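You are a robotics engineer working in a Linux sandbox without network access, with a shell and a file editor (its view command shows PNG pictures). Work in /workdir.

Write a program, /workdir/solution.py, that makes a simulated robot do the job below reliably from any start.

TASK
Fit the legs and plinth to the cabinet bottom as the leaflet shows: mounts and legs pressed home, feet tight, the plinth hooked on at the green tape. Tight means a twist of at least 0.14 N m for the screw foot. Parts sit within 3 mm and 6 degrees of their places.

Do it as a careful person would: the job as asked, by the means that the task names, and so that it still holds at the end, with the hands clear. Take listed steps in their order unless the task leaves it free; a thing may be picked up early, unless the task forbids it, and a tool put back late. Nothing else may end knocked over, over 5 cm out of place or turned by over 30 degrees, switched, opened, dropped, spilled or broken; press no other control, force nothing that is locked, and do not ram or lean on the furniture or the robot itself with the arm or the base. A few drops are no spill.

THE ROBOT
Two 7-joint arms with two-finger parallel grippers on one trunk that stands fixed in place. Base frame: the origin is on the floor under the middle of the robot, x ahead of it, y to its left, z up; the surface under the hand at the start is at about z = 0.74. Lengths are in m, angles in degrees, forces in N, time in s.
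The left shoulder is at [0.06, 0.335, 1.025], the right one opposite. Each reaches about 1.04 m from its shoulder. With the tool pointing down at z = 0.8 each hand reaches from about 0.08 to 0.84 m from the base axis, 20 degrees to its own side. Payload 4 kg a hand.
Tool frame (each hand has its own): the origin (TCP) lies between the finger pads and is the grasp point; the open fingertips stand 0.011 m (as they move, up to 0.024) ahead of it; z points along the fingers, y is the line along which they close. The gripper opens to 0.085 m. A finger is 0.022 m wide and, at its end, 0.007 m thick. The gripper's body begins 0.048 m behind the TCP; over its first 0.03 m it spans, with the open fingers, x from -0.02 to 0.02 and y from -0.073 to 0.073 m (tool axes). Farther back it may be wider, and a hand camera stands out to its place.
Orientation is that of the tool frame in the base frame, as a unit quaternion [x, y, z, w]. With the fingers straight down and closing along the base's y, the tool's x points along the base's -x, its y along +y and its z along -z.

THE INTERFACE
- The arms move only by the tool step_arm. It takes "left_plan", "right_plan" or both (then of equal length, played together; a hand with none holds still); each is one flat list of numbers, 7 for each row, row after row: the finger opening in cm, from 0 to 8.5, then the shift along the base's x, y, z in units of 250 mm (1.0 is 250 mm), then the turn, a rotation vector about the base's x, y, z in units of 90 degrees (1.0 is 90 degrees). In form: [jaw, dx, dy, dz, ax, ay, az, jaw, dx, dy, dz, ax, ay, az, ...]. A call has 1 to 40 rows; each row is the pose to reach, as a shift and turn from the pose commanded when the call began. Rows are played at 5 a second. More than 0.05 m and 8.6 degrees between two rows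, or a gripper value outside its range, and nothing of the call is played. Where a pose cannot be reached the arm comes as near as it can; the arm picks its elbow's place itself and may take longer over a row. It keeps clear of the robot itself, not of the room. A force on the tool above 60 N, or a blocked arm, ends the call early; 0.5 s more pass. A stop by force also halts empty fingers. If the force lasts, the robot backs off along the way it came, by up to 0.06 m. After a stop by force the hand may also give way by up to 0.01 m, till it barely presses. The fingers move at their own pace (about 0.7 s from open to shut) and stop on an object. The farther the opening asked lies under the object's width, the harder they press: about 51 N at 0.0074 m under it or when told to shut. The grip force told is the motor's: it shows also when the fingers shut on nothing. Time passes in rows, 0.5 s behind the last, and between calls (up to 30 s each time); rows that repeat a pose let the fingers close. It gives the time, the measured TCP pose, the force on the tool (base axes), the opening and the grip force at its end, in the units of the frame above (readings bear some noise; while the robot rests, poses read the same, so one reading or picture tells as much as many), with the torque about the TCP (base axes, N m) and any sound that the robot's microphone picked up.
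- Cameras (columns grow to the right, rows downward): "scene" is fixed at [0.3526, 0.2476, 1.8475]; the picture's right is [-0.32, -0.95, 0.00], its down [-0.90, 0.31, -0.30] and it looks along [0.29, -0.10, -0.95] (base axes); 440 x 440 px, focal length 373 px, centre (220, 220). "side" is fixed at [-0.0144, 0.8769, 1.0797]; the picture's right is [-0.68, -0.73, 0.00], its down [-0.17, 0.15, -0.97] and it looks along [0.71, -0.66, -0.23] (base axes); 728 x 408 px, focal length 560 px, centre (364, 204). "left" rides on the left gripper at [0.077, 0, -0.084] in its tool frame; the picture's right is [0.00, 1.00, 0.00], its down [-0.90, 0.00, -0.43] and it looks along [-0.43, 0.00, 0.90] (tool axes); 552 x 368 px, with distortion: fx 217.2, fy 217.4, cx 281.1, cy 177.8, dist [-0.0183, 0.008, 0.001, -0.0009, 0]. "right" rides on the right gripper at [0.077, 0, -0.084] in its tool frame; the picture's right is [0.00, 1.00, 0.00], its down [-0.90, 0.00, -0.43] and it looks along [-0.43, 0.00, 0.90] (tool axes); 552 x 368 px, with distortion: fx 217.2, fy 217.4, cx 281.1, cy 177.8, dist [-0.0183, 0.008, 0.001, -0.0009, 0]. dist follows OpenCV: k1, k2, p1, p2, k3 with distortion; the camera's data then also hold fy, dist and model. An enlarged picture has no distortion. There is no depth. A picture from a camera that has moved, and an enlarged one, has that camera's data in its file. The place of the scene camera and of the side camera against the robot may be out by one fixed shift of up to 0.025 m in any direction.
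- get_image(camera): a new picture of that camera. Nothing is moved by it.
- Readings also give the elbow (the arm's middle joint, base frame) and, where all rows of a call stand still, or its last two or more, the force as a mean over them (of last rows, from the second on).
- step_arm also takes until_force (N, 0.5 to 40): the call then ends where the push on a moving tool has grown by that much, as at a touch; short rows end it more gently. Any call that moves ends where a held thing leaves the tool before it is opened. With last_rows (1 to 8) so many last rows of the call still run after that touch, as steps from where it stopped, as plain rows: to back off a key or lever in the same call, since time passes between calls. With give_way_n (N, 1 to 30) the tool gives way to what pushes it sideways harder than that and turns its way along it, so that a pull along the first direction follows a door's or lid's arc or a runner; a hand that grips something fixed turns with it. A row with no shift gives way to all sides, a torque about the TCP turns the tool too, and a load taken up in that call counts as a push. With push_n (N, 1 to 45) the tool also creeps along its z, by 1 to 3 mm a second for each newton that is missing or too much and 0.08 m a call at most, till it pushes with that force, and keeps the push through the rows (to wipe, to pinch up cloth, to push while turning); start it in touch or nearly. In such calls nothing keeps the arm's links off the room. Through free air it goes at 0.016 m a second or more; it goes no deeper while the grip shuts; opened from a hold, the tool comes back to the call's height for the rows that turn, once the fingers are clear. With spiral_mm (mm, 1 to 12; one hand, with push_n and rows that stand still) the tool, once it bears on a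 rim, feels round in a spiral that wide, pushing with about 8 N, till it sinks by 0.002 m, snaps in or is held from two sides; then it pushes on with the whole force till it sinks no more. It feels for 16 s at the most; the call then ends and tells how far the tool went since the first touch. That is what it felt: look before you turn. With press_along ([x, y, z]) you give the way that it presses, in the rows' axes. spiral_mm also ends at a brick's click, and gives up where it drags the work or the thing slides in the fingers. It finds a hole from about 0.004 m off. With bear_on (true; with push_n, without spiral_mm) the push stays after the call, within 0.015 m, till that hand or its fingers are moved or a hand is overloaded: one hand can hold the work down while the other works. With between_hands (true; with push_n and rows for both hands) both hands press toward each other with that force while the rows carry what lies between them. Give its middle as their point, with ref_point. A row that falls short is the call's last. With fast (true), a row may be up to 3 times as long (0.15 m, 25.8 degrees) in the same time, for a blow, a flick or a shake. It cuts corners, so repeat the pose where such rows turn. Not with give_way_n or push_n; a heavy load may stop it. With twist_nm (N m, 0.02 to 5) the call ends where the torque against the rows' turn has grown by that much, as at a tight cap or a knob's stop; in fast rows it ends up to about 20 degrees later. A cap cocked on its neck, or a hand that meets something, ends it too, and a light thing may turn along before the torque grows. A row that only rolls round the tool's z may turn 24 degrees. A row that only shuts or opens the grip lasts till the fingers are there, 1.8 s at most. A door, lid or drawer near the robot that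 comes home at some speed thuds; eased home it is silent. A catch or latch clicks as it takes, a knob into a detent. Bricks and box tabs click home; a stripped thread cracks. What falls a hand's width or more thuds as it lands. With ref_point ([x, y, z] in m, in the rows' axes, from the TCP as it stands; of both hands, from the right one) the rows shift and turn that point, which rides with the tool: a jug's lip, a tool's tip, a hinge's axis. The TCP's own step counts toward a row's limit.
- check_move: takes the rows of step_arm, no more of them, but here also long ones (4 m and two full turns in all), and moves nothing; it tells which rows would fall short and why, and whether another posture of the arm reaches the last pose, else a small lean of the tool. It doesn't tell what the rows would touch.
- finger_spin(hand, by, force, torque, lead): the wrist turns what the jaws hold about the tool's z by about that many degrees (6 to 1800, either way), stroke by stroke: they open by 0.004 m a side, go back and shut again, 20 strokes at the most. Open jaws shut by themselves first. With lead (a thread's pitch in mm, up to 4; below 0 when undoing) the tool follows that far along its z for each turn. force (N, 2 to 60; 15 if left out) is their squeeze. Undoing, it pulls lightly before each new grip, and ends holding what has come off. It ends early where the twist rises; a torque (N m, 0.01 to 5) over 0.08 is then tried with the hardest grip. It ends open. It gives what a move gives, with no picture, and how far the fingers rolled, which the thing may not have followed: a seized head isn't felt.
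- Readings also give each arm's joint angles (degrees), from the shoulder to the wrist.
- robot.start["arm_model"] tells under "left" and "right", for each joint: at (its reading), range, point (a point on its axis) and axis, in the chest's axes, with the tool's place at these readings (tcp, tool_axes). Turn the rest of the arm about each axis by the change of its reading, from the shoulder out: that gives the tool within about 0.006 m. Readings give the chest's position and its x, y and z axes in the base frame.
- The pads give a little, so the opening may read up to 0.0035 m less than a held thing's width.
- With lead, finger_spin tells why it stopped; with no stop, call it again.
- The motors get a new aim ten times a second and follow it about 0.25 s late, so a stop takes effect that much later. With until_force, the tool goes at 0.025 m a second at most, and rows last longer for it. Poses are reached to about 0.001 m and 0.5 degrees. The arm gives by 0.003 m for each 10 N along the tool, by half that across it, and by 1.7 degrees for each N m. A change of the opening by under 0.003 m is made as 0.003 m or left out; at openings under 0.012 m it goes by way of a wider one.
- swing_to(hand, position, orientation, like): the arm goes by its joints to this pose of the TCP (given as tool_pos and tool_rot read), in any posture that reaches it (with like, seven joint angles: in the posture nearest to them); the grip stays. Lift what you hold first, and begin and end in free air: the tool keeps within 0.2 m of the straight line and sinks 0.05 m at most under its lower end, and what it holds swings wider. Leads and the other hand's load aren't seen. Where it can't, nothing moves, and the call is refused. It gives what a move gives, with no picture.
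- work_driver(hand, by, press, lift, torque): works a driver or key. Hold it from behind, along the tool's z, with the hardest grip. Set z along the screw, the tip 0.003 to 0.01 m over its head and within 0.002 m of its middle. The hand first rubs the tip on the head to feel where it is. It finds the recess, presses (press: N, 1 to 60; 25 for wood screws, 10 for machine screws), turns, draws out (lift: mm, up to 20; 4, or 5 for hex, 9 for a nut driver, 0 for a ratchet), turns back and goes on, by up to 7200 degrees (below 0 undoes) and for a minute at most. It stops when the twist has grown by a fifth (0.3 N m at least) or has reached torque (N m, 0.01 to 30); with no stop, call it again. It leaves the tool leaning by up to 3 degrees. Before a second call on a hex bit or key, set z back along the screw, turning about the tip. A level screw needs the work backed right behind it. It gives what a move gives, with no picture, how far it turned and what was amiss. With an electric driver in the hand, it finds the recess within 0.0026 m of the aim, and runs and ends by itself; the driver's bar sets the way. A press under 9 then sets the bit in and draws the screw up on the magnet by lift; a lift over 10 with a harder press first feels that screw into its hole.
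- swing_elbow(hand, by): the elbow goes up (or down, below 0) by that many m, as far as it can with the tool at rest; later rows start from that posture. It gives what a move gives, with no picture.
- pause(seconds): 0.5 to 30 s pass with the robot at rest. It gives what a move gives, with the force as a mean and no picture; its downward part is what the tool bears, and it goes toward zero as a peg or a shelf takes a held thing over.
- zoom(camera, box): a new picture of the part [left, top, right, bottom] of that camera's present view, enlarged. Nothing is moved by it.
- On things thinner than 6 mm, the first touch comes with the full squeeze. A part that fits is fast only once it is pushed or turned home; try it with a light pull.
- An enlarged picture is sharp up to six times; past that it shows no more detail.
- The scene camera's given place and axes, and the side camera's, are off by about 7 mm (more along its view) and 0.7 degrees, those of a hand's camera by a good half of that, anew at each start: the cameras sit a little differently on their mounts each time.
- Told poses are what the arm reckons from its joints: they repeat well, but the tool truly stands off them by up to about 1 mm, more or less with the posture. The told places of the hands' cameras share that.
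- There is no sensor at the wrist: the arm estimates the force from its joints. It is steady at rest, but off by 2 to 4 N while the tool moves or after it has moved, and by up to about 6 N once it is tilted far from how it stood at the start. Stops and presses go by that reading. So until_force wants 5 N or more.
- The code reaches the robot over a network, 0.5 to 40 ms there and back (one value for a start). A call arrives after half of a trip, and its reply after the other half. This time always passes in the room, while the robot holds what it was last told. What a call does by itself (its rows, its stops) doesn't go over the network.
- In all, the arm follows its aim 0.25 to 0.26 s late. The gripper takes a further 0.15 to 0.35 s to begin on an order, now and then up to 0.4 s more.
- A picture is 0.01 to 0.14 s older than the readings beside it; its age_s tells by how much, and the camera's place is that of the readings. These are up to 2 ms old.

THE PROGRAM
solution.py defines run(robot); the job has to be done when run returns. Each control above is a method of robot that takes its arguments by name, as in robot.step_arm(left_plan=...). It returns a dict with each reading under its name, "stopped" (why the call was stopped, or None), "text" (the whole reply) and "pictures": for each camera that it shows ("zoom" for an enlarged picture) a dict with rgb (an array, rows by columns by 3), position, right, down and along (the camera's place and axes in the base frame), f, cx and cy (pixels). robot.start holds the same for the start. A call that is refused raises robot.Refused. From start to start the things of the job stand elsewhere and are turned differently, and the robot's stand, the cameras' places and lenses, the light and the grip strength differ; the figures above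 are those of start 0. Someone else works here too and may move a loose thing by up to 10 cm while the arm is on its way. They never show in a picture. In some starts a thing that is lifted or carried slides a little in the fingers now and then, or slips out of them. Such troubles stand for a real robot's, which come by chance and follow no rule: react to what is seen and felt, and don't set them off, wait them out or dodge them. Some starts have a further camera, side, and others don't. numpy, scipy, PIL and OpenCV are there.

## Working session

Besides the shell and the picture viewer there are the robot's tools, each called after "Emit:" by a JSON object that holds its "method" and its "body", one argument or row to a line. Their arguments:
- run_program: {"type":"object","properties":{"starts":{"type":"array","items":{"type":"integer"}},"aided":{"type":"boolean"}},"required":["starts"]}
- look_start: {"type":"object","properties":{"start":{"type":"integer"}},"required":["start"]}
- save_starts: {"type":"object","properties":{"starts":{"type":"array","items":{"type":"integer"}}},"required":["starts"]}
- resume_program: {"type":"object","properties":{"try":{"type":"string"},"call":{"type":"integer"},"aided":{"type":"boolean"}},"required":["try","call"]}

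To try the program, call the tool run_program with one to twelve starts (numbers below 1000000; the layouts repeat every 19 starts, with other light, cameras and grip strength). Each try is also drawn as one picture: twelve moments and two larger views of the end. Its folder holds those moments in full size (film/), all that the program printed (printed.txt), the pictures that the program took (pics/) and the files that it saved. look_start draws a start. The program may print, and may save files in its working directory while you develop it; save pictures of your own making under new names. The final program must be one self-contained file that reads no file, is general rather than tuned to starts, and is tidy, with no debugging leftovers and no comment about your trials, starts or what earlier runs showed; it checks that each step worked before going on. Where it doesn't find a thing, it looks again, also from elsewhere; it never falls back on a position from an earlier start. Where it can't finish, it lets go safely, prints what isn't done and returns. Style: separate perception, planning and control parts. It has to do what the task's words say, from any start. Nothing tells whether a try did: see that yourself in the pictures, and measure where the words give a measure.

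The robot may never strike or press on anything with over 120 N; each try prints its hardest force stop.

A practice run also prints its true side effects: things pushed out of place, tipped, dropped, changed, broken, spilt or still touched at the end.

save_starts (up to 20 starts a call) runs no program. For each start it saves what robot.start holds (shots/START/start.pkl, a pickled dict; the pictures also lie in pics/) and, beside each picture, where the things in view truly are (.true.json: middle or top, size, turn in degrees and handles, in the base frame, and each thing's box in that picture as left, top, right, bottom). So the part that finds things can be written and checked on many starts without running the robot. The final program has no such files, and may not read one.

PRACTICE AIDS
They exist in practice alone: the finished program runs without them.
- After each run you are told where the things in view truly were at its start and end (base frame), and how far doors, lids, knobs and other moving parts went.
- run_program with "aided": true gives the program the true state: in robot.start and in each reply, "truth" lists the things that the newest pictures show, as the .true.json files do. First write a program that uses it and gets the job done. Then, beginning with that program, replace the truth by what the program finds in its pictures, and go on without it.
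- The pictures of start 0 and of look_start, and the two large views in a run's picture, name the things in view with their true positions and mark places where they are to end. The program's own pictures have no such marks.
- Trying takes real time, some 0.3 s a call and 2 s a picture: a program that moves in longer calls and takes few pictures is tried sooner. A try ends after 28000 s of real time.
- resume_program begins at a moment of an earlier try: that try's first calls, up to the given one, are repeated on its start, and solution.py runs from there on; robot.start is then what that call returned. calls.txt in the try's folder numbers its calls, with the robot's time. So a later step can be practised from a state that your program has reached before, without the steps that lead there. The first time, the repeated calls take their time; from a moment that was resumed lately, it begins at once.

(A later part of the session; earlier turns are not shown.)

View /workdir/runs/002_start0/pics/002_zoom.png

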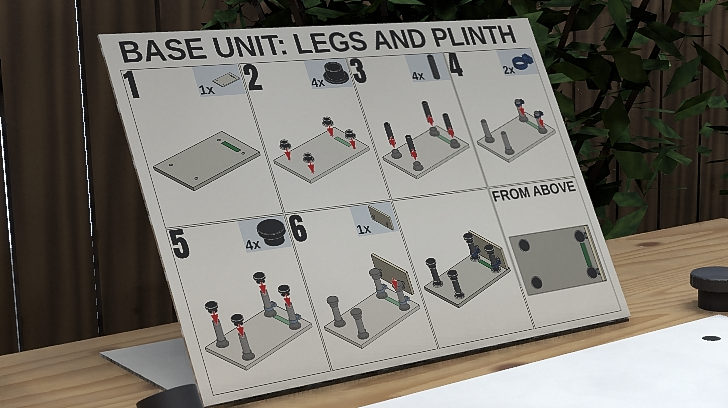

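View /workdir/runs/002_start0/pics/001_zoom.png

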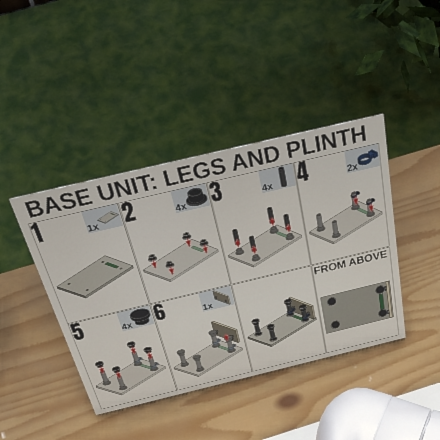

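View /workdir/runs/002_start0/pics/007_zoom.png

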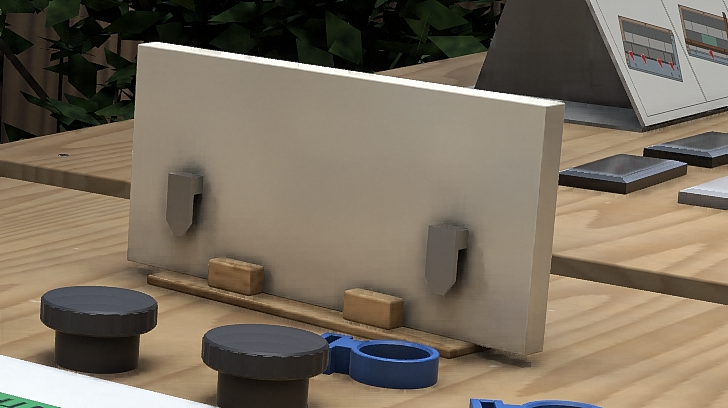

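View /workdir/runs/002_start0/pics/008_zoom.png

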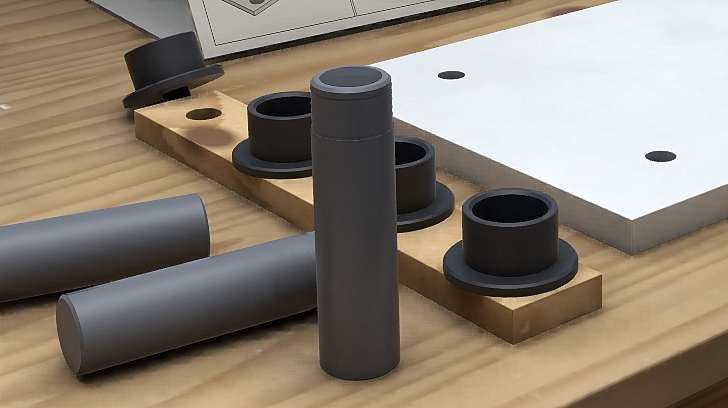

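View /workdir/runs/002_start0/pics/010_zoom.png

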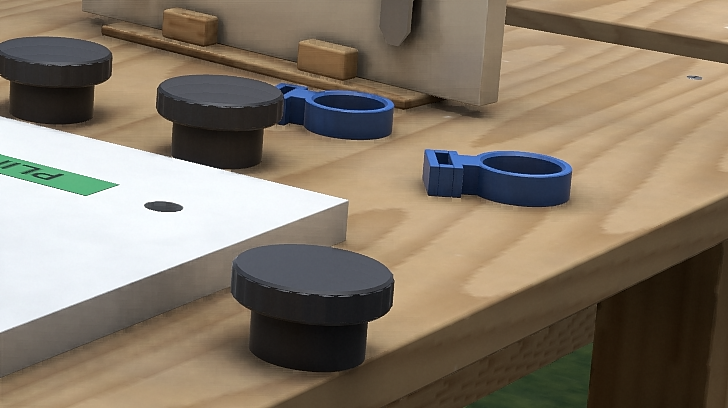

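View /workdir/runs/002_start0/film.png

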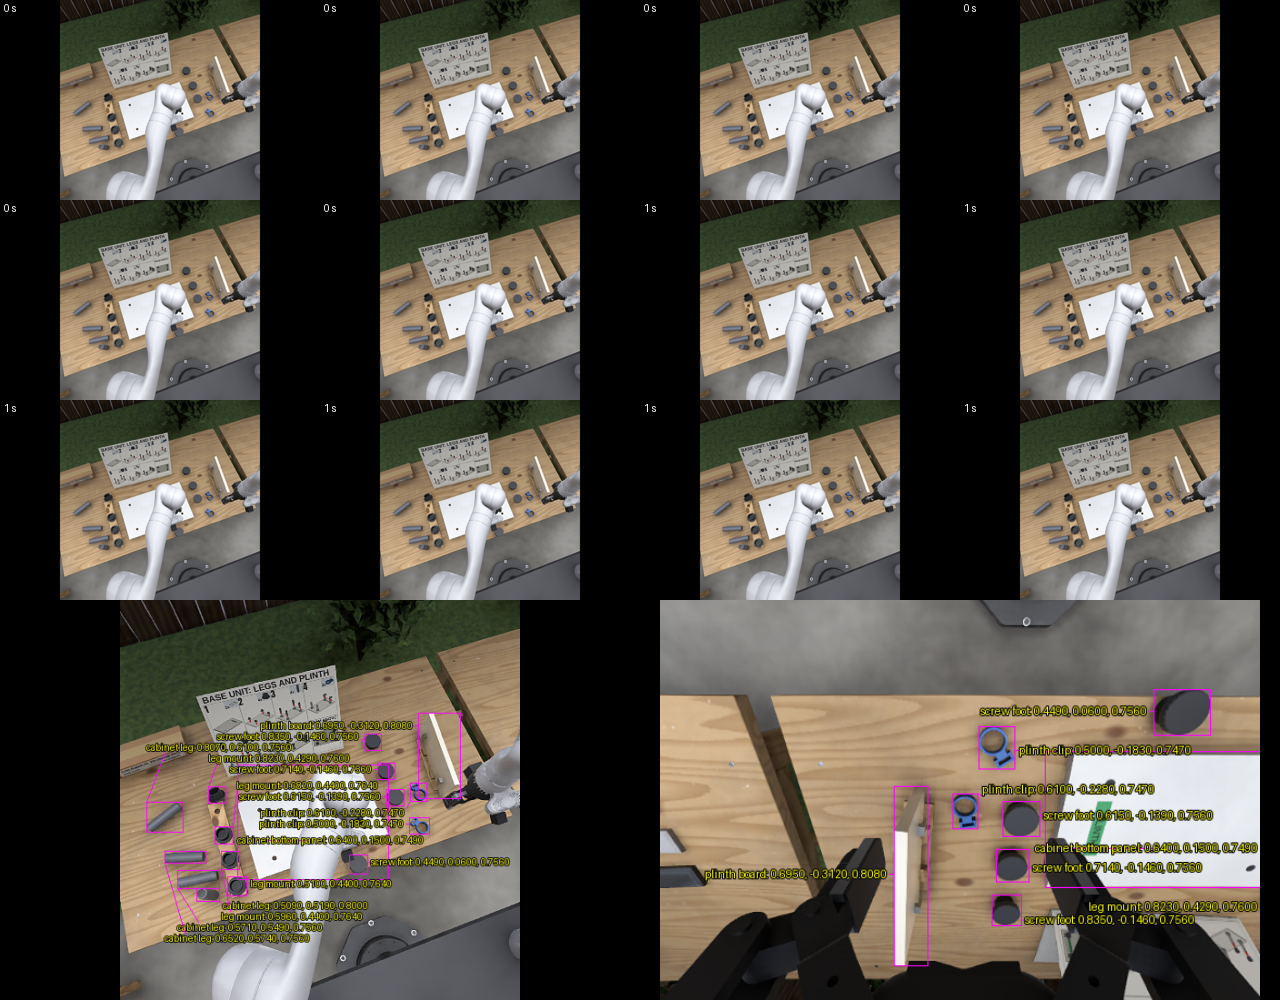

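```bash
cd /workdir; mkdir -p view; cat > montage.py <<'EOF'
import sys
from PIL import Image, ImageDraw
def montage(files,out,cols=2,scale=1.0,labels=None):
    ims=[Image.open(f).convert('RGB') if isinstance(f,str) else Image.fromarray(f) for f in files]
    ims=[i.resize((int(i.width*scale),int(i.height*scale)),Image.LANCZOS) for i in ims]
    w=max(i.width for i in ims);h=max(i.height for i in ims)
    rows=(len(ims)+cols-1)//cols
    M=Image.new('RGB',(w*cols,h*rows))
    d=ImageDraw.Draw(M)
    for k,i in enumerate(ims):
        M.paste(i,((k%cols)*w,(k//cols)*h))
        lab=labels[k] if labels else (files[k][-28:] if isinstance(files[k],str) else str(k))
        d.text(((k%cols)*w+3,(k//cols)*h+3),lab,fill=(255,255,0))
    M.save(out)
if __name__=='__main__':
    montage(sys.argv[4:],sys.argv[1],int(sys.argv[2]),float(sys.argv[3]))
EOF
python3 montage.py view/a.png 2 1 runs/002_start0/pics/00{3,4,5,6}_zoom.png
python3 montage.py view/b.png 2 1 runs/002_start0/pics/0{09,11,12}_zoom.png
python3 montage.py view/c.png 4 1 shots/{1,2,3,4,5,6,7,8,9,10,11,12}/pics/000_scene.png
python3 - <<'EOF'
import pickle,json,glob
for s in range(19):
    d=pickle.load(open(f'shots/{s}/start.pkl','rb'))
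    T={}
    for f in glob.glob(f'shots/{s}/pics/*.true.json'):
        for t in json.load(open(f))['things']:
            T[(t['name'],tuple(t['centre']))]=t
    print('--',s,list(d['pictures']),d['left_tool_pos'],d['right_tool_pos'],d['chest position'])
    names=sorted(set(k[0] for k in T))
    for n in names:
        ts=[t for k,t in T.items() if k[0]==n]
        print('  ',n,set(tuple(t['size']) for t in ts),' '.join(f"({t['centre'][0]:.3f},{t['centre'][1]:.3f},{t['centre'][2]:.3f}|{t['yaw']:.0f},{t['tilt']})" for t in ts))
EOF
```

```text
-- 0 ['scene', 'right', 'left', 'side'] [0.5286, 0.1258, 0.9893] [0.4925, -0.2297, 1.0036] [0.0001, 0.0001, 1.0247]
   cabinet bottom panel {(0.44, 0.264, 0.018)} (0.640,0.150,0.749|-90,0)
   cabinet leg {(0.032, 0.032, 0.12)} (0.509,0.519,0.800|-142,0) (0.571,0.549,0.756|-98,90) (0.652,0.574,0.756|74,90) (0.807,0.610,0.756|113,90)
   leg mount {(0.058, 0.058, 0.04)} (0.510,0.440,0.764|-90,0) (0.596,0.440,0.764|-90,0) (0.682,0.440,0.764|-90,0) (0.823,0.429,0.760|-95,28)
   plinth board {(0.026, 0.26, 0.125)} (0.695,-0.312,0.808|-97,0)
   plinth clip {(0.06, 0.04, 0.014)} (0.500,-0.183,0.747|33,0) (0.610,-0.228,0.747|9,0)
   screw foot {(0.056, 0.056, 0.033)} (0.449,0.060,0.756|10,0) (0.615,-0.139,0.756|-71,0) (0.714,-0.146,0.756|179,0) (0.835,-0.146,0.756|-127,0)
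-- 1 ['scene', 'right', 'left', 'side'] [0.5013, 0.2094, 0.9801] [0.4357, -0.1464, 1.0886] [0.0, 0.0, 1.0246]
   cabinet bottom panel {(0.44, 0.264, 0.018)} (0.667,0.307,0.749|-94,0)
   cabinet leg {(0.032, 0.032, 0.12)} (0.519,0.804,0.756|95,90) (0.622,0.677,0.756|-57,90) (0.619,0.785,0.756|113,90) (0.741,0.699,0.756|-158,90)
   leg mount {(0.058, 0.058, 0.04)} (0.510,0.590,0.764|-90,0) (0.596,0.590,0.764|-90,0) (0.682,0.590,0.764|-90,0) (0.900,0.671,0.760|-125,0)
   plinth board {(0.026, 0.26, 0.125)} (0.694,-0.117,0.808|-90,0)
   plinth clip {(0.06, 0.04, 0.014)} (0.873,0.005,0.747|-112,0) (0.502,0.008,0.747|-148,0)
   screw foot {(0.056, 0.056, 0.033)} (0.501,-0.084,0.756|-15,0) (0.592,-0.043,0.756|76,0) (0.694,0.009,0.756|-95,0) (0.703,-0.214,0.756|-100,0)
-- 2 ['scene', 'right', 'left', 'side'] [0.5027, 0.2049, 1.0142] [0.5126, -0.1812, 0.9832] [-0.0001, -0.0, 1.025]
   cabinet bottom panel {(0.44, 0.264, 0.018)} (0.652,0.270,0.749|-92,0)
   cabinet leg {(0.032, 0.032, 0.12)} (0.507,0.625,0.756|-171,90) (0.550,0.721,0.756|-23,90) (0.675,0.630,0.800|174,0) (0.750,0.687,0.756|-14,90)
   leg mount {(0.058, 0.058, 0.04)} (0.510,0.540,0.764|-90,0) (0.596,0.540,0.764|-90,0) (0.682,0.540,0.764|-90,0) (0.796,0.586,0.760|-80,28)
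   plinth board {(0.026, 0.26, 0.125)} (0.710,-0.225,0.808|-91,0)
   plinth clip {(0.06, 0.04, 0.014)} (0.505,-0.099,0.747|-176,0) (0.652,-0.087,0.747|5,0)
   screw foot {(0.056, 0.056, 0.033)} (0.451,0.027,0.756|21,0) (0.547,-0.018,0.756|-123,0) (0.693,-0.007,0.756|-95,0) (0.738,-0.153,0.756|2,0)
-- 3 ['scene', 'right', 'left', 'side'] [0.4404, 0.1308, 1.0791] [0.4831, -0.2503, 1.0777] [-0.0001, 0.0002, 1.0248]
   cabinet bottom panel {(0.44, 0.264, 0.018)} (0.648,0.162,0.749|-86,0)
   cabinet leg {(0.032, 0.032, 0.12)} (0.569,0.532,0.756|21,90) (0.533,0.633,0.756|33,90) (0.711,0.589,0.756|-109,90) (0.824,0.633,0.756|78,90)
   leg mount {(0.058, 0.058, 0.04)} (0.510,0.440,0.764|-90,0) (0.596,0.440,0.764|-90,0) (0.730,0.485,0.760|-17,28) (0.876,0.470,0.760|177,0)
   plinth board {(0.026, 0.26, 0.125)} (0.689,-0.284,0.808|-88,0)
   plinth clip {(0.06, 0.04, 0.014)} (0.487,-0.202,0.747|-17,0) (0.889,-0.134,0.747|-155,0)
   screw foot {(0.056, 0.056, 0.033)} (0.506,-0.120,0.756|-85,0) (0.672,-0.185,0.756|-83,0) (0.771,-0.147,0.756|18,0) (0.592,-0.384,0.756|-176,0)
-- 4 ['scene', 'right', 'left', 'side'] [0.5351, 0.0951, 0.9975] [0.4855, -0.2461, 0.9962] [0.0002, -0.0, 1.0249]
   cabinet bottom panel {(0.44, 0.264, 0.018)} (0.604,0.159,0.749|-84,0)
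   cabinet leg {(0.032, 0.032, 0.12)} (0.481,0.586,0.756|104,90) (0.604,0.584,0.756|-103,90) (0.779,0.643,0.756|-20,90) (0.738,0.541,0.756|143,90)
   leg mount {(0.058, 0.058, 0.04)} (0.510,0.440,0.764|-90,0) (0.596,0.440,0.764|-90,0) (0.682,0.440,0.764|-90,0) (0.859,0.471,0.760|147,0)
   plinth board {(0.026, 0.26, 0.125)} (0.716,-0.305,0.808|-91,0)
   plinth clip {(0.06, 0.04, 0.014)} (0.531,-0.245,0.747|-49,0) (0.517,-0.404,0.747|1,0)
   screw foot {(0.056, 0.056, 0.033)} (0.453,-0.142,0.756|-157,0) (0.681,-0.226,0.756|-135,0) (0.752,-0.133,0.756|-28,0) (0.856,-0.156,0.756|-93,0)
-- 5 ['scene', 'right', 'left', 'side'] [0.4535, 0.0764, 1.0791] [0.5008, -0.3136, 1.0075] [-0.0001, -0.0003, 1.0249]
   cabinet bottom panel {(0.44, 0.264, 0.018)} (0.654,0.118,0.749|-91,0)
   cabinet leg {(0.032, 0.032, 0.12)} (0.523,0.529,0.756|34,90) (0.691,0.473,0.756|178,90) (0.666,0.620,0.756|88,90) (0.925,0.448,0.756|67,90)
   leg mount {(0.058, 0.058, 0.04)} (0.490,0.392,0.764|-91,0) (0.576,0.391,0.764|-91,0) (0.662,0.389,0.764|-91,0) (0.826,0.424,0.760|85,0)
   plinth board {(0.026, 0.26, 0.125)} (0.681,-0.334,0.808|-93,0)
   plinth clip {(0.06, 0.04, 0.014)} (0.496,-0.326,0.747|5,0) (0.791,-0.267,0.747|7,0)
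   screw foot {(0.056, 0.056, 0.033)} (0.560,-0.204,0.756|-83,0) (0.696,-0.444,0.756|-119,0) (0.669,-0.159,0.756|-17,0) (0.768,-0.186,0.756|-64,0)
-- 6 ['scene', 'right', 'left', 'side'] [0.5595, 0.2926, 0.9871] [0.4265, -0.1718, 1.0889] [-0.0001, 0.0, 1.0247]
   cabinet bottom panel {(0.44, 0.264, 0.018)} (0.636,0.247,0.749|-88,0)
   cabinet leg {(0.032, 0.032, 0.12)} (0.480,0.644,0.756|-107,90) (0.548,0.681,0.756|-89,90) (0.623,0.694,0.756|-50,90) (0.832,0.735,0.756|-164,90)
   leg mount {(0.058, 0.058, 0.04)} (0.542,0.537,0.764|-90,0) (0.628,0.537,0.764|-90,0) (0.714,0.537,0.764|-90,0) (0.800,0.536,0.764|-90,0)
   plinth board {(0.026, 0.26, 0.125)} (0.664,-0.196,0.808|-91,0)
   plinth clip {(0.06, 0.04, 0.014)} (0.665,-0.298,0.747|179,0) (0.675,-0.114,0.747|-5,0)
   screw foot {(0.056, 0.056, 0.033)} (0.496,-0.110,0.756|43,0) (0.584,-0.040,0.756|-97,0) (0.701,-0.038,0.756|-93,0) (0.817,-0.051,0.756|-120,0)
-- 7 ['scene', 'right', 'left', 'side'] [0.527, 0.134, 0.9942] [0.5393, -0.3455, 0.9946] [0.0001, -0.0, 1.0246]
   cabinet bottom panel {(0.44, 0.264, 0.018)} (0.657,0.163,0.749|-88,0)
   cabinet leg {(0.032, 0.032, 0.12)} (0.576,0.629,0.756|-129,90) (0.548,0.499,0.800|-98,0) (0.677,0.602,0.756|-76,90) (0.844,0.556,0.756|-130,90)
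   leg mount {(0.058, 0.058, 0.04)} (0.508,0.432,0.764|-90,0) (0.594,0.432,0.764|-90,0) (0.685,0.484,0.760|122,28) (0.871,0.430,0.760|1,0)
   plinth board {(0.026, 0.26, 0.125)} (0.675,-0.289,0.808|-92,0)
   plinth clip {(0.06, 0.04, 0.014)} (0.612,-0.211,0.747|60,0) (0.565,-0.122,0.747|33,0)
   screw foot {(0.056, 0.056, 0.033)} (0.480,-0.160,0.756|-97,0) (0.852,-0.167,0.756|23,0) (0.713,-0.140,0.756|-102,0) (0.613,-0.395,0.756|105,0)
-- 8 ['scene', 'right', 'left', 'side'] [0.5133, 0.1767, 1.0177] [0.5026, -0.2065, 0.9911] [-0.0001, -0.0002, 1.0248]
   cabinet bottom panel {(0.44, 0.264, 0.018)} (0.652,0.237,0.749|-89,0)
   cabinet leg {(0.032, 0.032, 0.12)} (0.596,0.711,0.756|-134,90) (0.641,0.696,0.756|-145,90) (0.724,0.653,0.756|44,90) (0.805,0.742,0.756|-30,90)
   leg mount {(0.058, 0.058, 0.04)} (0.501,0.524,0.764|-86,0) (0.587,0.530,0.764|-86,0) (0.673,0.536,0.764|-86,0) (0.836,0.624,0.760|30,0)
   plinth board {(0.026, 0.26, 0.125)} (0.634,-0.203,0.808|-92,0)
   plinth clip {(0.06, 0.04, 0.014)} (0.560,-0.115,0.747|0,0) (0.627,-0.316,0.747|66,0)
   screw foot {(0.056, 0.056, 0.033)} (0.473,-0.098,0.756|49,0) (0.442,0.001,0.756|98,0) (0.628,-0.043,0.756|-100,0) (0.717,-0.050,0.756|18,0)
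-- 9 ['scene', 'right', 'left', 'side'] [0.5171, 0.1673, 1.0237] [0.4668, -0.2785, 1.0855] [0.0001, 0.0, 1.0247]
   cabinet bottom panel {(0.44, 0.264, 0.018)} (0.671,0.173,0.749|-91,0)
   cabinet leg {(0.032, 0.032, 0.12)} (0.491,0.559,0.756|63,90) (0.550,0.616,0.756|-96,90) (0.763,0.645,0.756|-145,90) (0.686,0.515,0.756|10,90)
   leg mount {(0.058, 0.058, 0.04)} (0.510,0.440,0.764|-90,0) (0.596,0.440,0.764|-90,0) (0.682,0.440,0.764|-90,0) (0.768,0.440,0.764|-90,0)
   plinth board {(0.026, 0.26, 0.125)} (0.642,-0.338,0.808|-113,0)
   plinth clip {(0.06, 0.04, 0.014)} (0.483,-0.034,0.747|-90,0) (0.716,-0.217,0.747|35,0)
   screw foot {(0.056, 0.056, 0.033)} (0.596,-0.115,0.756|91,0) (0.495,-0.133,0.756|58,0) (0.697,-0.123,0.756|-69,0) (0.873,-0.128,0.756|-137,0)
-- 10 ['scene', 'right', 'left', 'side'] [0.4444, 0.1179, 1.0416] [0.5283, -0.4247, 0.9913] [0.0, -0.0001, 1.0248]
   cabinet bottom panel {(0.44, 0.264, 0.018)} (0.655,0.113,0.749|-89,0)
   cabinet leg {(0.032, 0.032, 0.12)} (0.530,0.515,0.756|-45,90) (0.612,0.509,0.756|150,90) (0.714,0.524,0.756|160,90) (0.874,0.530,0.756|-36,90)
   leg mount {(0.058, 0.058, 0.04)} (0.474,0.399,0.760|-84,28) (0.619,0.391,0.764|-91,0) (0.705,0.389,0.764|-91,0) (0.791,0.387,0.764|-91,0)
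   plinth board {(0.026, 0.26, 0.125)} (0.640,-0.339,0.808|-90,0)
   plinth clip {(0.06, 0.04, 0.014)} (0.669,-0.173,0.747|-113,0) (0.707,-0.271,0.747|7,0)
   screw foot {(0.056, 0.056, 0.033)} (0.475,-0.102,0.756|-92,0) (0.557,-0.168,0.756|-110,0) (0.713,-0.441,0.756|-29,0) (0.845,-0.212,0.756|-175,0)
-- 11 ['scene', 'right', 'left', 'side'] [0.5247, 0.1423, 1.0326] [0.4222, -0.1828, 1.085] [-0.0, -0.0002, 1.0247]
   cabinet bottom panel {(0.44, 0.264, 0.018)} (0.620,0.214,0.749|-92,0)
   cabinet leg {(0.032, 0.032, 0.12)} (0.554,0.577,0.756|-160,90) (0.576,0.698,0.756|-15,90) (0.709,0.615,0.756|-103,90) (0.846,0.623,0.756|118,90)
   leg mount {(0.058, 0.058, 0.04)} (0.510,0.490,0.764|-90,0) (0.596,0.490,0.764|-90,0) (0.682,0.490,0.764|-90,0) (0.813,0.531,0.760|-162,28)
   plinth board {(0.026, 0.26, 0.125)} (0.635,-0.245,0.808|-92,0)
   plinth clip {(0.06, 0.04, 0.014)} (0.591,-0.341,0.747|-145,0) (0.716,-0.182,0.747|-9,0)
   screw foot {(0.056, 0.056, 0.033)} (0.484,-0.088,0.756|-93,0) (0.570,-0.081,0.756|-111,0) (0.693,-0.095,0.756|-87,0) (0.835,-0.184,0.756|-82,0)
-- 12 ['scene', 'right', 'left', 'side'] [0.449, 0.1016, 1.0848] [0.4584, -0.2932, 1.0276] [-0.0, -0.0, 1.0249]
   cabinet bottom panel {(0.44, 0.264, 0.018)} (0.654,0.154,0.749|-92,0)
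   cabinet leg {(0.032, 0.032, 0.12)} (0.449,0.523,0.756|47,90) (0.566,0.615,0.756|30,90) (0.669,0.633,0.756|78,90) (0.846,0.563,0.756|163,90)
   leg mount {(0.058, 0.058, 0.04)} (0.489,0.438,0.760|104,28) (0.610,0.508,0.760|6,0) (0.713,0.424,0.764|-91,0) (0.799,0.423,0.764|-91,0)
   plinth board {(0.026, 0.26, 0.125)} (0.641,-0.298,0.808|-84,0)
   plinth clip {(0.06, 0.04, 0.014)} (0.462,-0.026,0.747|-55,0) (0.652,-0.157,0.747|175,0)
   screw foot {(0.056, 0.056, 0.033)} (0.509,-0.121,0.756|-109,0) (0.543,-0.207,0.756|-81,0) (0.729,-0.134,0.756|-87,0) (0.824,-0.213,0.756|26,0)
-- 13 ['scene', 'right', 'left', 'side'] [0.5595, 0.2841, 0.9839] [0.5051, -0.1992, 1.0433] [0.0, -0.0, 1.0247]
   cabinet bottom panel {(0.44, 0.264, 0.018)} (0.607,0.256,0.749|-88,0)
   cabinet leg {(0.032, 0.032, 0.12)} (0.533,0.719,0.756|87,90) (0.621,0.723,0.756|64,90) (0.620,0.608,0.756|-10,90) (0.738,0.680,0.756|83,90)
   leg mount {(0.058, 0.058, 0.04)} (0.452,0.544,0.760|-161,28) (0.597,0.527,0.764|-91,0) (0.683,0.525,0.764|-91,0) (0.831,0.627,0.760|125,0)
   plinth board {(0.026, 0.26, 0.125)} (0.617,-0.185,0.808|-90,0)
   plinth clip {(0.06, 0.04, 0.014)} (0.609,-0.271,0.747|11,0) (0.688,-0.115,0.747|-142,0)
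   screw foot {(0.056, 0.056, 0.033)} (0.475,-0.047,0.756|133,0) (0.571,-0.013,0.756|90,0) (0.683,-0.031,0.756|-94,0) (0.876,-0.039,0.756|-33,0)
-- 14 ['scene', 'right', 'left', 'side'] [0.4553, 0.0621, 0.9856] [0.4419, -0.3171, 1.0803] [0.0001, -0.0, 1.0248]
   cabinet bottom panel {(0.44, 0.264, 0.018)} (0.655,0.105,0.749|-89,0)
   cabinet leg {(0.032, 0.032, 0.12)} (0.493,0.602,0.756|148,90) (0.579,0.473,0.756|158,90) (0.637,0.607,0.756|-174,90) (0.829,0.582,0.756|-67,90)
   leg mount {(0.058, 0.058, 0.04)} (0.459,0.406,0.760|104,28) (0.596,0.390,0.764|-90,0) (0.695,0.478,0.760|26,0) (0.805,0.448,0.760|131,0)
   plinth board {(0.026, 0.26, 0.125)} (0.640,-0.339,0.808|-90,0)
   plinth clip {(0.06, 0.04, 0.014)} (0.643,-0.268,0.747|41,0) (0.903,-0.215,0.747|-123,0)
   screw foot {(0.056, 0.056, 0.033)} (0.451,-0.031,0.756|-57,0) (0.592,-0.464,0.756|-91,0) (0.691,-0.178,0.756|151,0) (0.503,-0.185,0.756|-148,0)
-- 15 ['scene', 'right', 'left', 'side'] [0.4511, 0.0918, 1.0868] [0.5164, -0.4411, 1.0133] [0.0002, 0.0, 1.0248]
   cabinet bottom panel {(0.44, 0.264, 0.018)} (0.598,0.103,0.749|-88,0)
   cabinet leg {(0.032, 0.032, 0.12)} (0.537,0.559,0.756|34,90) (0.583,0.470,0.756|-177,90) (0.714,0.483,0.756|113,90) (0.903,0.500,0.756|-147,90)
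   leg mount {(0.058, 0.058, 0.04)} (0.495,0.391,0.764|-91,0) (0.581,0.390,0.764|-91,0) (0.667,0.389,0.764|-91,0) (0.846,0.390,0.760|-65,0)
   plinth board {(0.026, 0.26, 0.125)} (0.669,-0.328,0.808|-94,0)
   plinth clip {(0.06, 0.04, 0.014)} (0.615,-0.256,0.747|16,0) (0.483,-0.383,0.747|-85,0)
   screw foot {(0.056, 0.056, 0.033)} (0.487,-0.277,0.756|-105,0) (0.462,-0.193,0.756|178,0) (0.614,-0.175,0.756|-168,0) (0.754,-0.228,0.756|14,0)
-- 16 ['scene', 'right', 'left', 'side'] [0.533, 0.1057, 1.0003] [0.4864, -0.2422, 0.9866] [-0.0001, 0.0001, 1.0248]
   cabinet bottom panel {(0.44, 0.264, 0.018)} (0.640,0.148,0.749|-91,0)
   cabinet leg {(0.032, 0.032, 0.12)} (0.519,0.558,0.756|140,90) (0.620,0.587,0.756|-119,90) (0.745,0.623,0.756|8,90) (0.914,0.604,0.756|-86,90)
   leg mount {(0.058, 0.058, 0.04)} (0.476,0.473,0.760|-92,28) (0.584,0.430,0.764|-88,0) (0.670,0.433,0.764|-88,0) (0.907,0.403,0.760|-54,0)
   plinth board {(0.026, 0.26, 0.125)} (0.580,-0.286,0.808|-83,0)
   plinth clip {(0.06, 0.04, 0.014)} (0.612,-0.213,0.747|171,0) (0.691,-0.211,0.747|2,0)
   screw foot {(0.056, 0.056, 0.033)} (0.509,-0.129,0.756|-125,0) (0.603,-0.140,0.756|-98,0) (0.769,-0.153,0.756|90,0) (0.783,-0.260,0.756|168,0)
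-- 17 ['scene', 'right', 'left', 'side'] [0.5292, 0.1266, 1.0252] [0.4052, -0.2174, 1.0862] [-0.0, -0.0002, 1.0247]
   cabinet bottom panel {(0.44, 0.264, 0.018)} (0.636,0.111,0.749|-89,0)
   cabinet leg {(0.032, 0.032, 0.12)} (0.589,0.627,0.756|80,90) (0.636,0.481,0.756|114,90) (0.709,0.470,0.756|141,90) (0.915,0.406,0.756|-45,90)
   leg mount {(0.058, 0.058, 0.04)} (0.503,0.434,0.760|162,28) (0.593,0.382,0.764|-90,0) (0.679,0.382,0.764|-90,0) (0.831,0.407,0.760|-51,28)
   plinth board {(0.026, 0.26, 0.125)} (0.685,-0.330,0.808|-85,0)
   plinth clip {(0.06, 0.04, 0.014)} (0.505,-0.234,0.747|44,0) (0.698,-0.419,0.747|-82,0)
   screw foot {(0.056, 0.056, 0.033)} (0.907,-0.218,0.756|-164,0) (0.597,-0.181,0.756|1,0) (0.676,-0.185,0.756|-91,0) (0.756,-0.158,0.756|8,0)
-- 18 ['scene', 'right', 'left', 'side'] [0.534, 0.1001, 0.9887] [0.4828, -0.2486, 1.0029] [-0.0001, 0.0, 1.0248]
   cabinet bottom panel {(0.44, 0.264, 0.018)} (0.637,0.167,0.749|-92,0)
   cabinet leg {(0.032, 0.032, 0.12)} (0.510,0.588,0.756|105,90) (0.595,0.605,0.756|82,90) (0.652,0.556,0.800|-91,0) (0.788,0.568,0.756|154,90)
   leg mount {(0.058, 0.058, 0.04)} (0.508,0.448,0.764|-92,0) (0.594,0.445,0.764|-92,0) (0.680,0.443,0.764|-92,0) (0.957,0.378,0.760|47,0)
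   plinth board {(0.026, 0.26, 0.125)} (0.596,-0.274,0.808|-92,0)
   plinth clip {(0.06, 0.04, 0.014)} (0.447,0.121,0.747|97,0) (0.590,-0.200,0.747|3,0)
   screw foot {(0.056, 0.056, 0.033)} (0.530,-0.116,0.756|-60,0) (0.624,-0.384,0.756|74,0) (0.670,-0.118,0.756|24,0) (0.775,-0.201,0.756|170,0)
```

View /workdir/view/a.png

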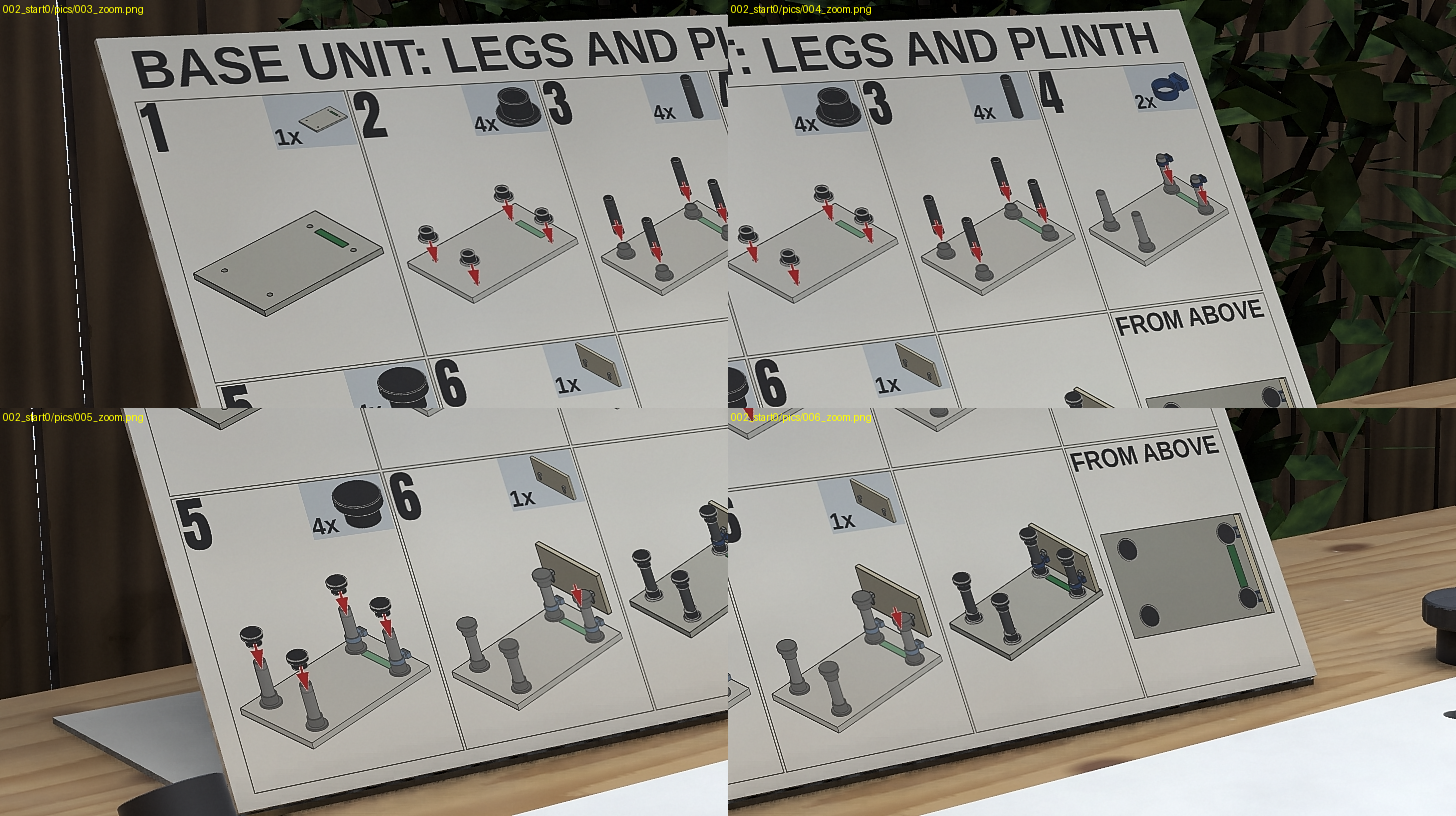

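View /workdir/view/b.png

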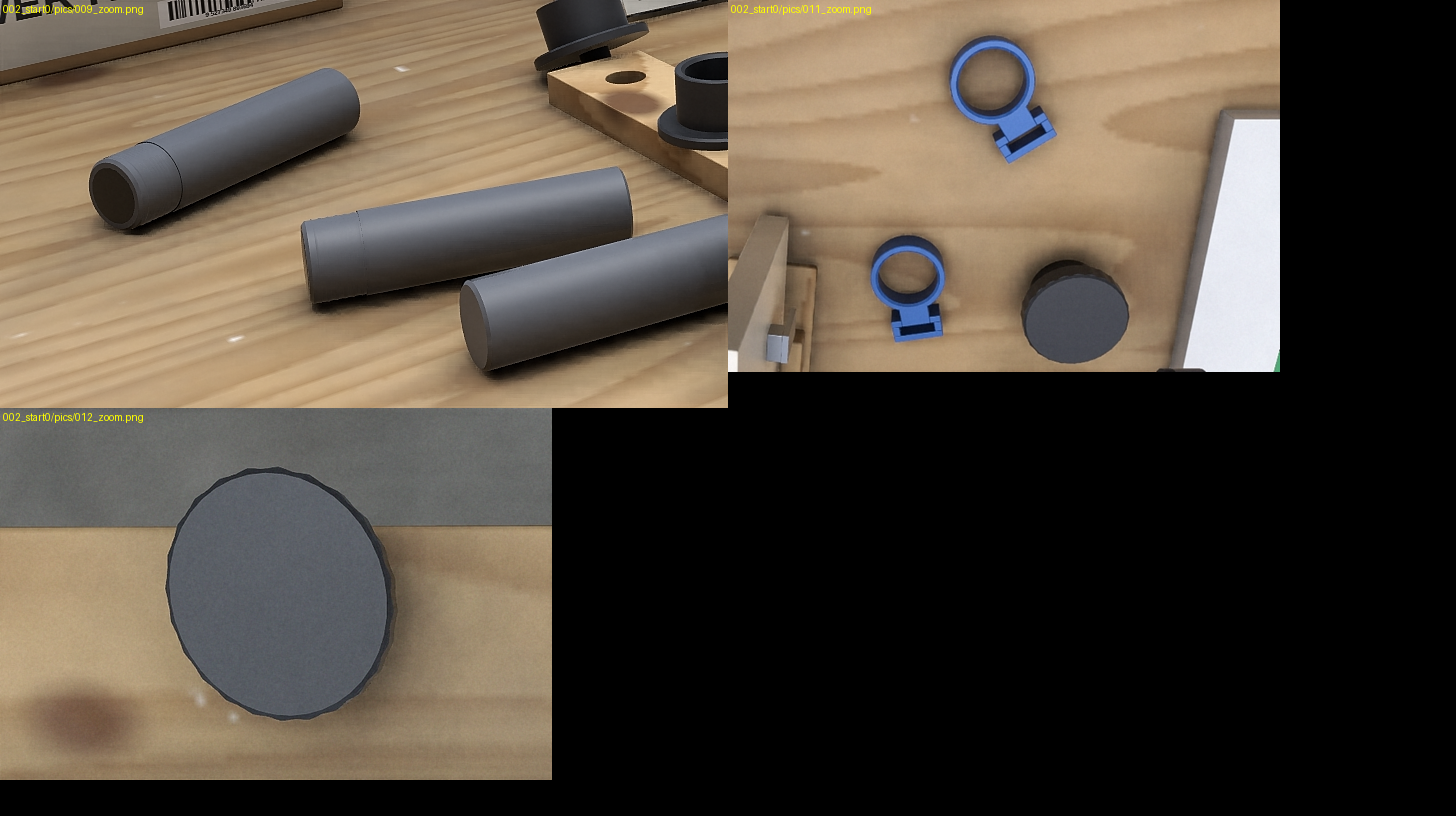

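View /workdir/view/c.png

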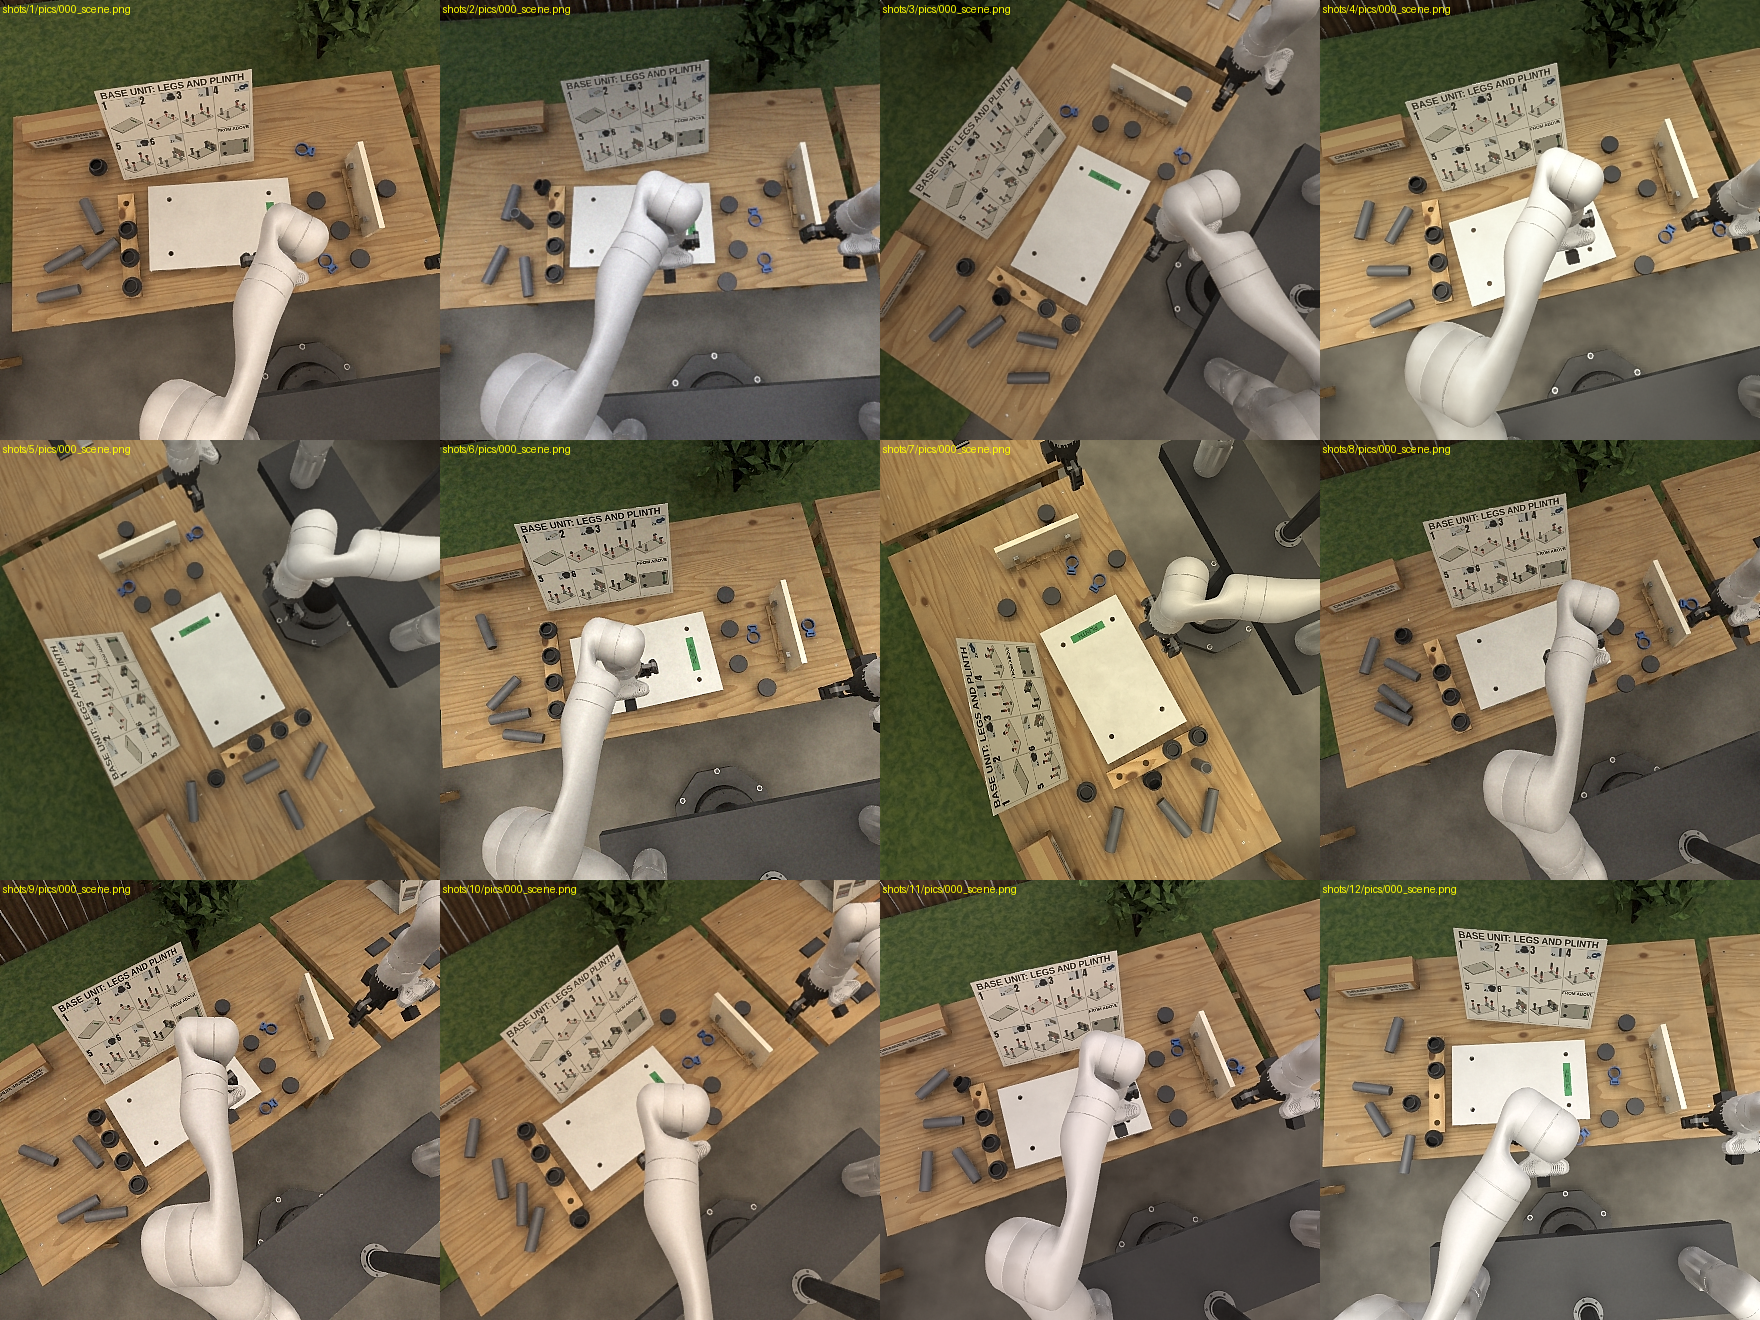

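```bash
cd /workdir
cat > solution.py <<'EOF'
import numpy as np, time, pickle
from scipy.spatial.transform import Rotation as Rot
def run(robot):
    st={'r':robot.start}
    def pose(h):
        return np.array(st['r'][h+'_tool_pos']), Rot.from_quat(st['r'][h+'_tool_rot'])
    def move(h,p,R,jaw=8.5):
        p0,R0=pose(h); d=np.array(p)-p0; rv=(R*R0.inv()).as_rotvec(degrees=True)
        n=int(max(np.linalg.norm(d)/0.04,np.linalg.norm(rv)/8,1))+1
        rows=[]
        for i in range(1,n+1): rows+=[jaw,*(d*i/n/0.25),*(rv*i/n/90)]
        t=time.time()
        st['r']=robot.step_arm(**{h+'_plan':[float(x) for x in rows]})
        print(time.time()-t, list(st['r'].get('pictures',{})), st['r']['text'])
    D=Rot.from_quat([0,1,0,0])
    def zoom(h,P,half):
        p,R=pose(h)
        c=p+R.apply([0.077,0,-0.084]); A=R.apply([[0,1,0],[-0.903,0,-0.43],[-0.43,0,0.903]])
        q=A@(np.array(P)-c); u=281+217*q[0]/q[2]; v=178+217*q[1]/q[2]; s=217*half/q[2]
        t=time.time()
        r=robot.zoom(camera=h,box=[int(u-1.5*s),int(v-s),int(u+1.5*s),int(v+s)])
        print('zoom',time.time()-t,[int(u-1.5*s),int(v-s),int(u+1.5*s),int(v+s)],{k:v for k,v in r['pictures']['zoom'].items() if k!='rgb'})
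    move('left',[0.58,0.15,1.08],D); robot.get_image(camera='left')
    for P in ([0.555,0.32,0.758],[0.555,-0.02,0.758],[0.725,0.32,0.758],[0.725,-0.02,0.758]): zoom('left',P,0.07)
    move('left',[0.55,0.45,0.92],D); zoom('left',[0.51,0.44,0.77],0.04); zoom('left',[0.596,0.44,0.77],0.04);zoom('left',[0.509,0.519,0.84],0.04)
    move('left',[0.78,0.47,0.92],Rot.from_euler('y',-20,degrees=True)*D); zoom('left',[0.823,0.429,0.76],0.045);zoom('left',[0.807,0.61,0.756],0.07)
    move('right',[0.55,-0.18,0.85],D); zoom('right',[0.5,-0.183,0.75],0.035); zoom('right',[0.61,-0.228,0.75],0.035)
    p,R=pose('right')
    rows=[]
    for i in range(1,5): rows+=[8.5,i*1.0*0.1/0.25,0,0,0,0,0]
    r=robot.check_move(right_plan=rows); print(r)
    r=robot.pause(seconds=1); print(r['text'])
EOF
```

```text
(no output)
```

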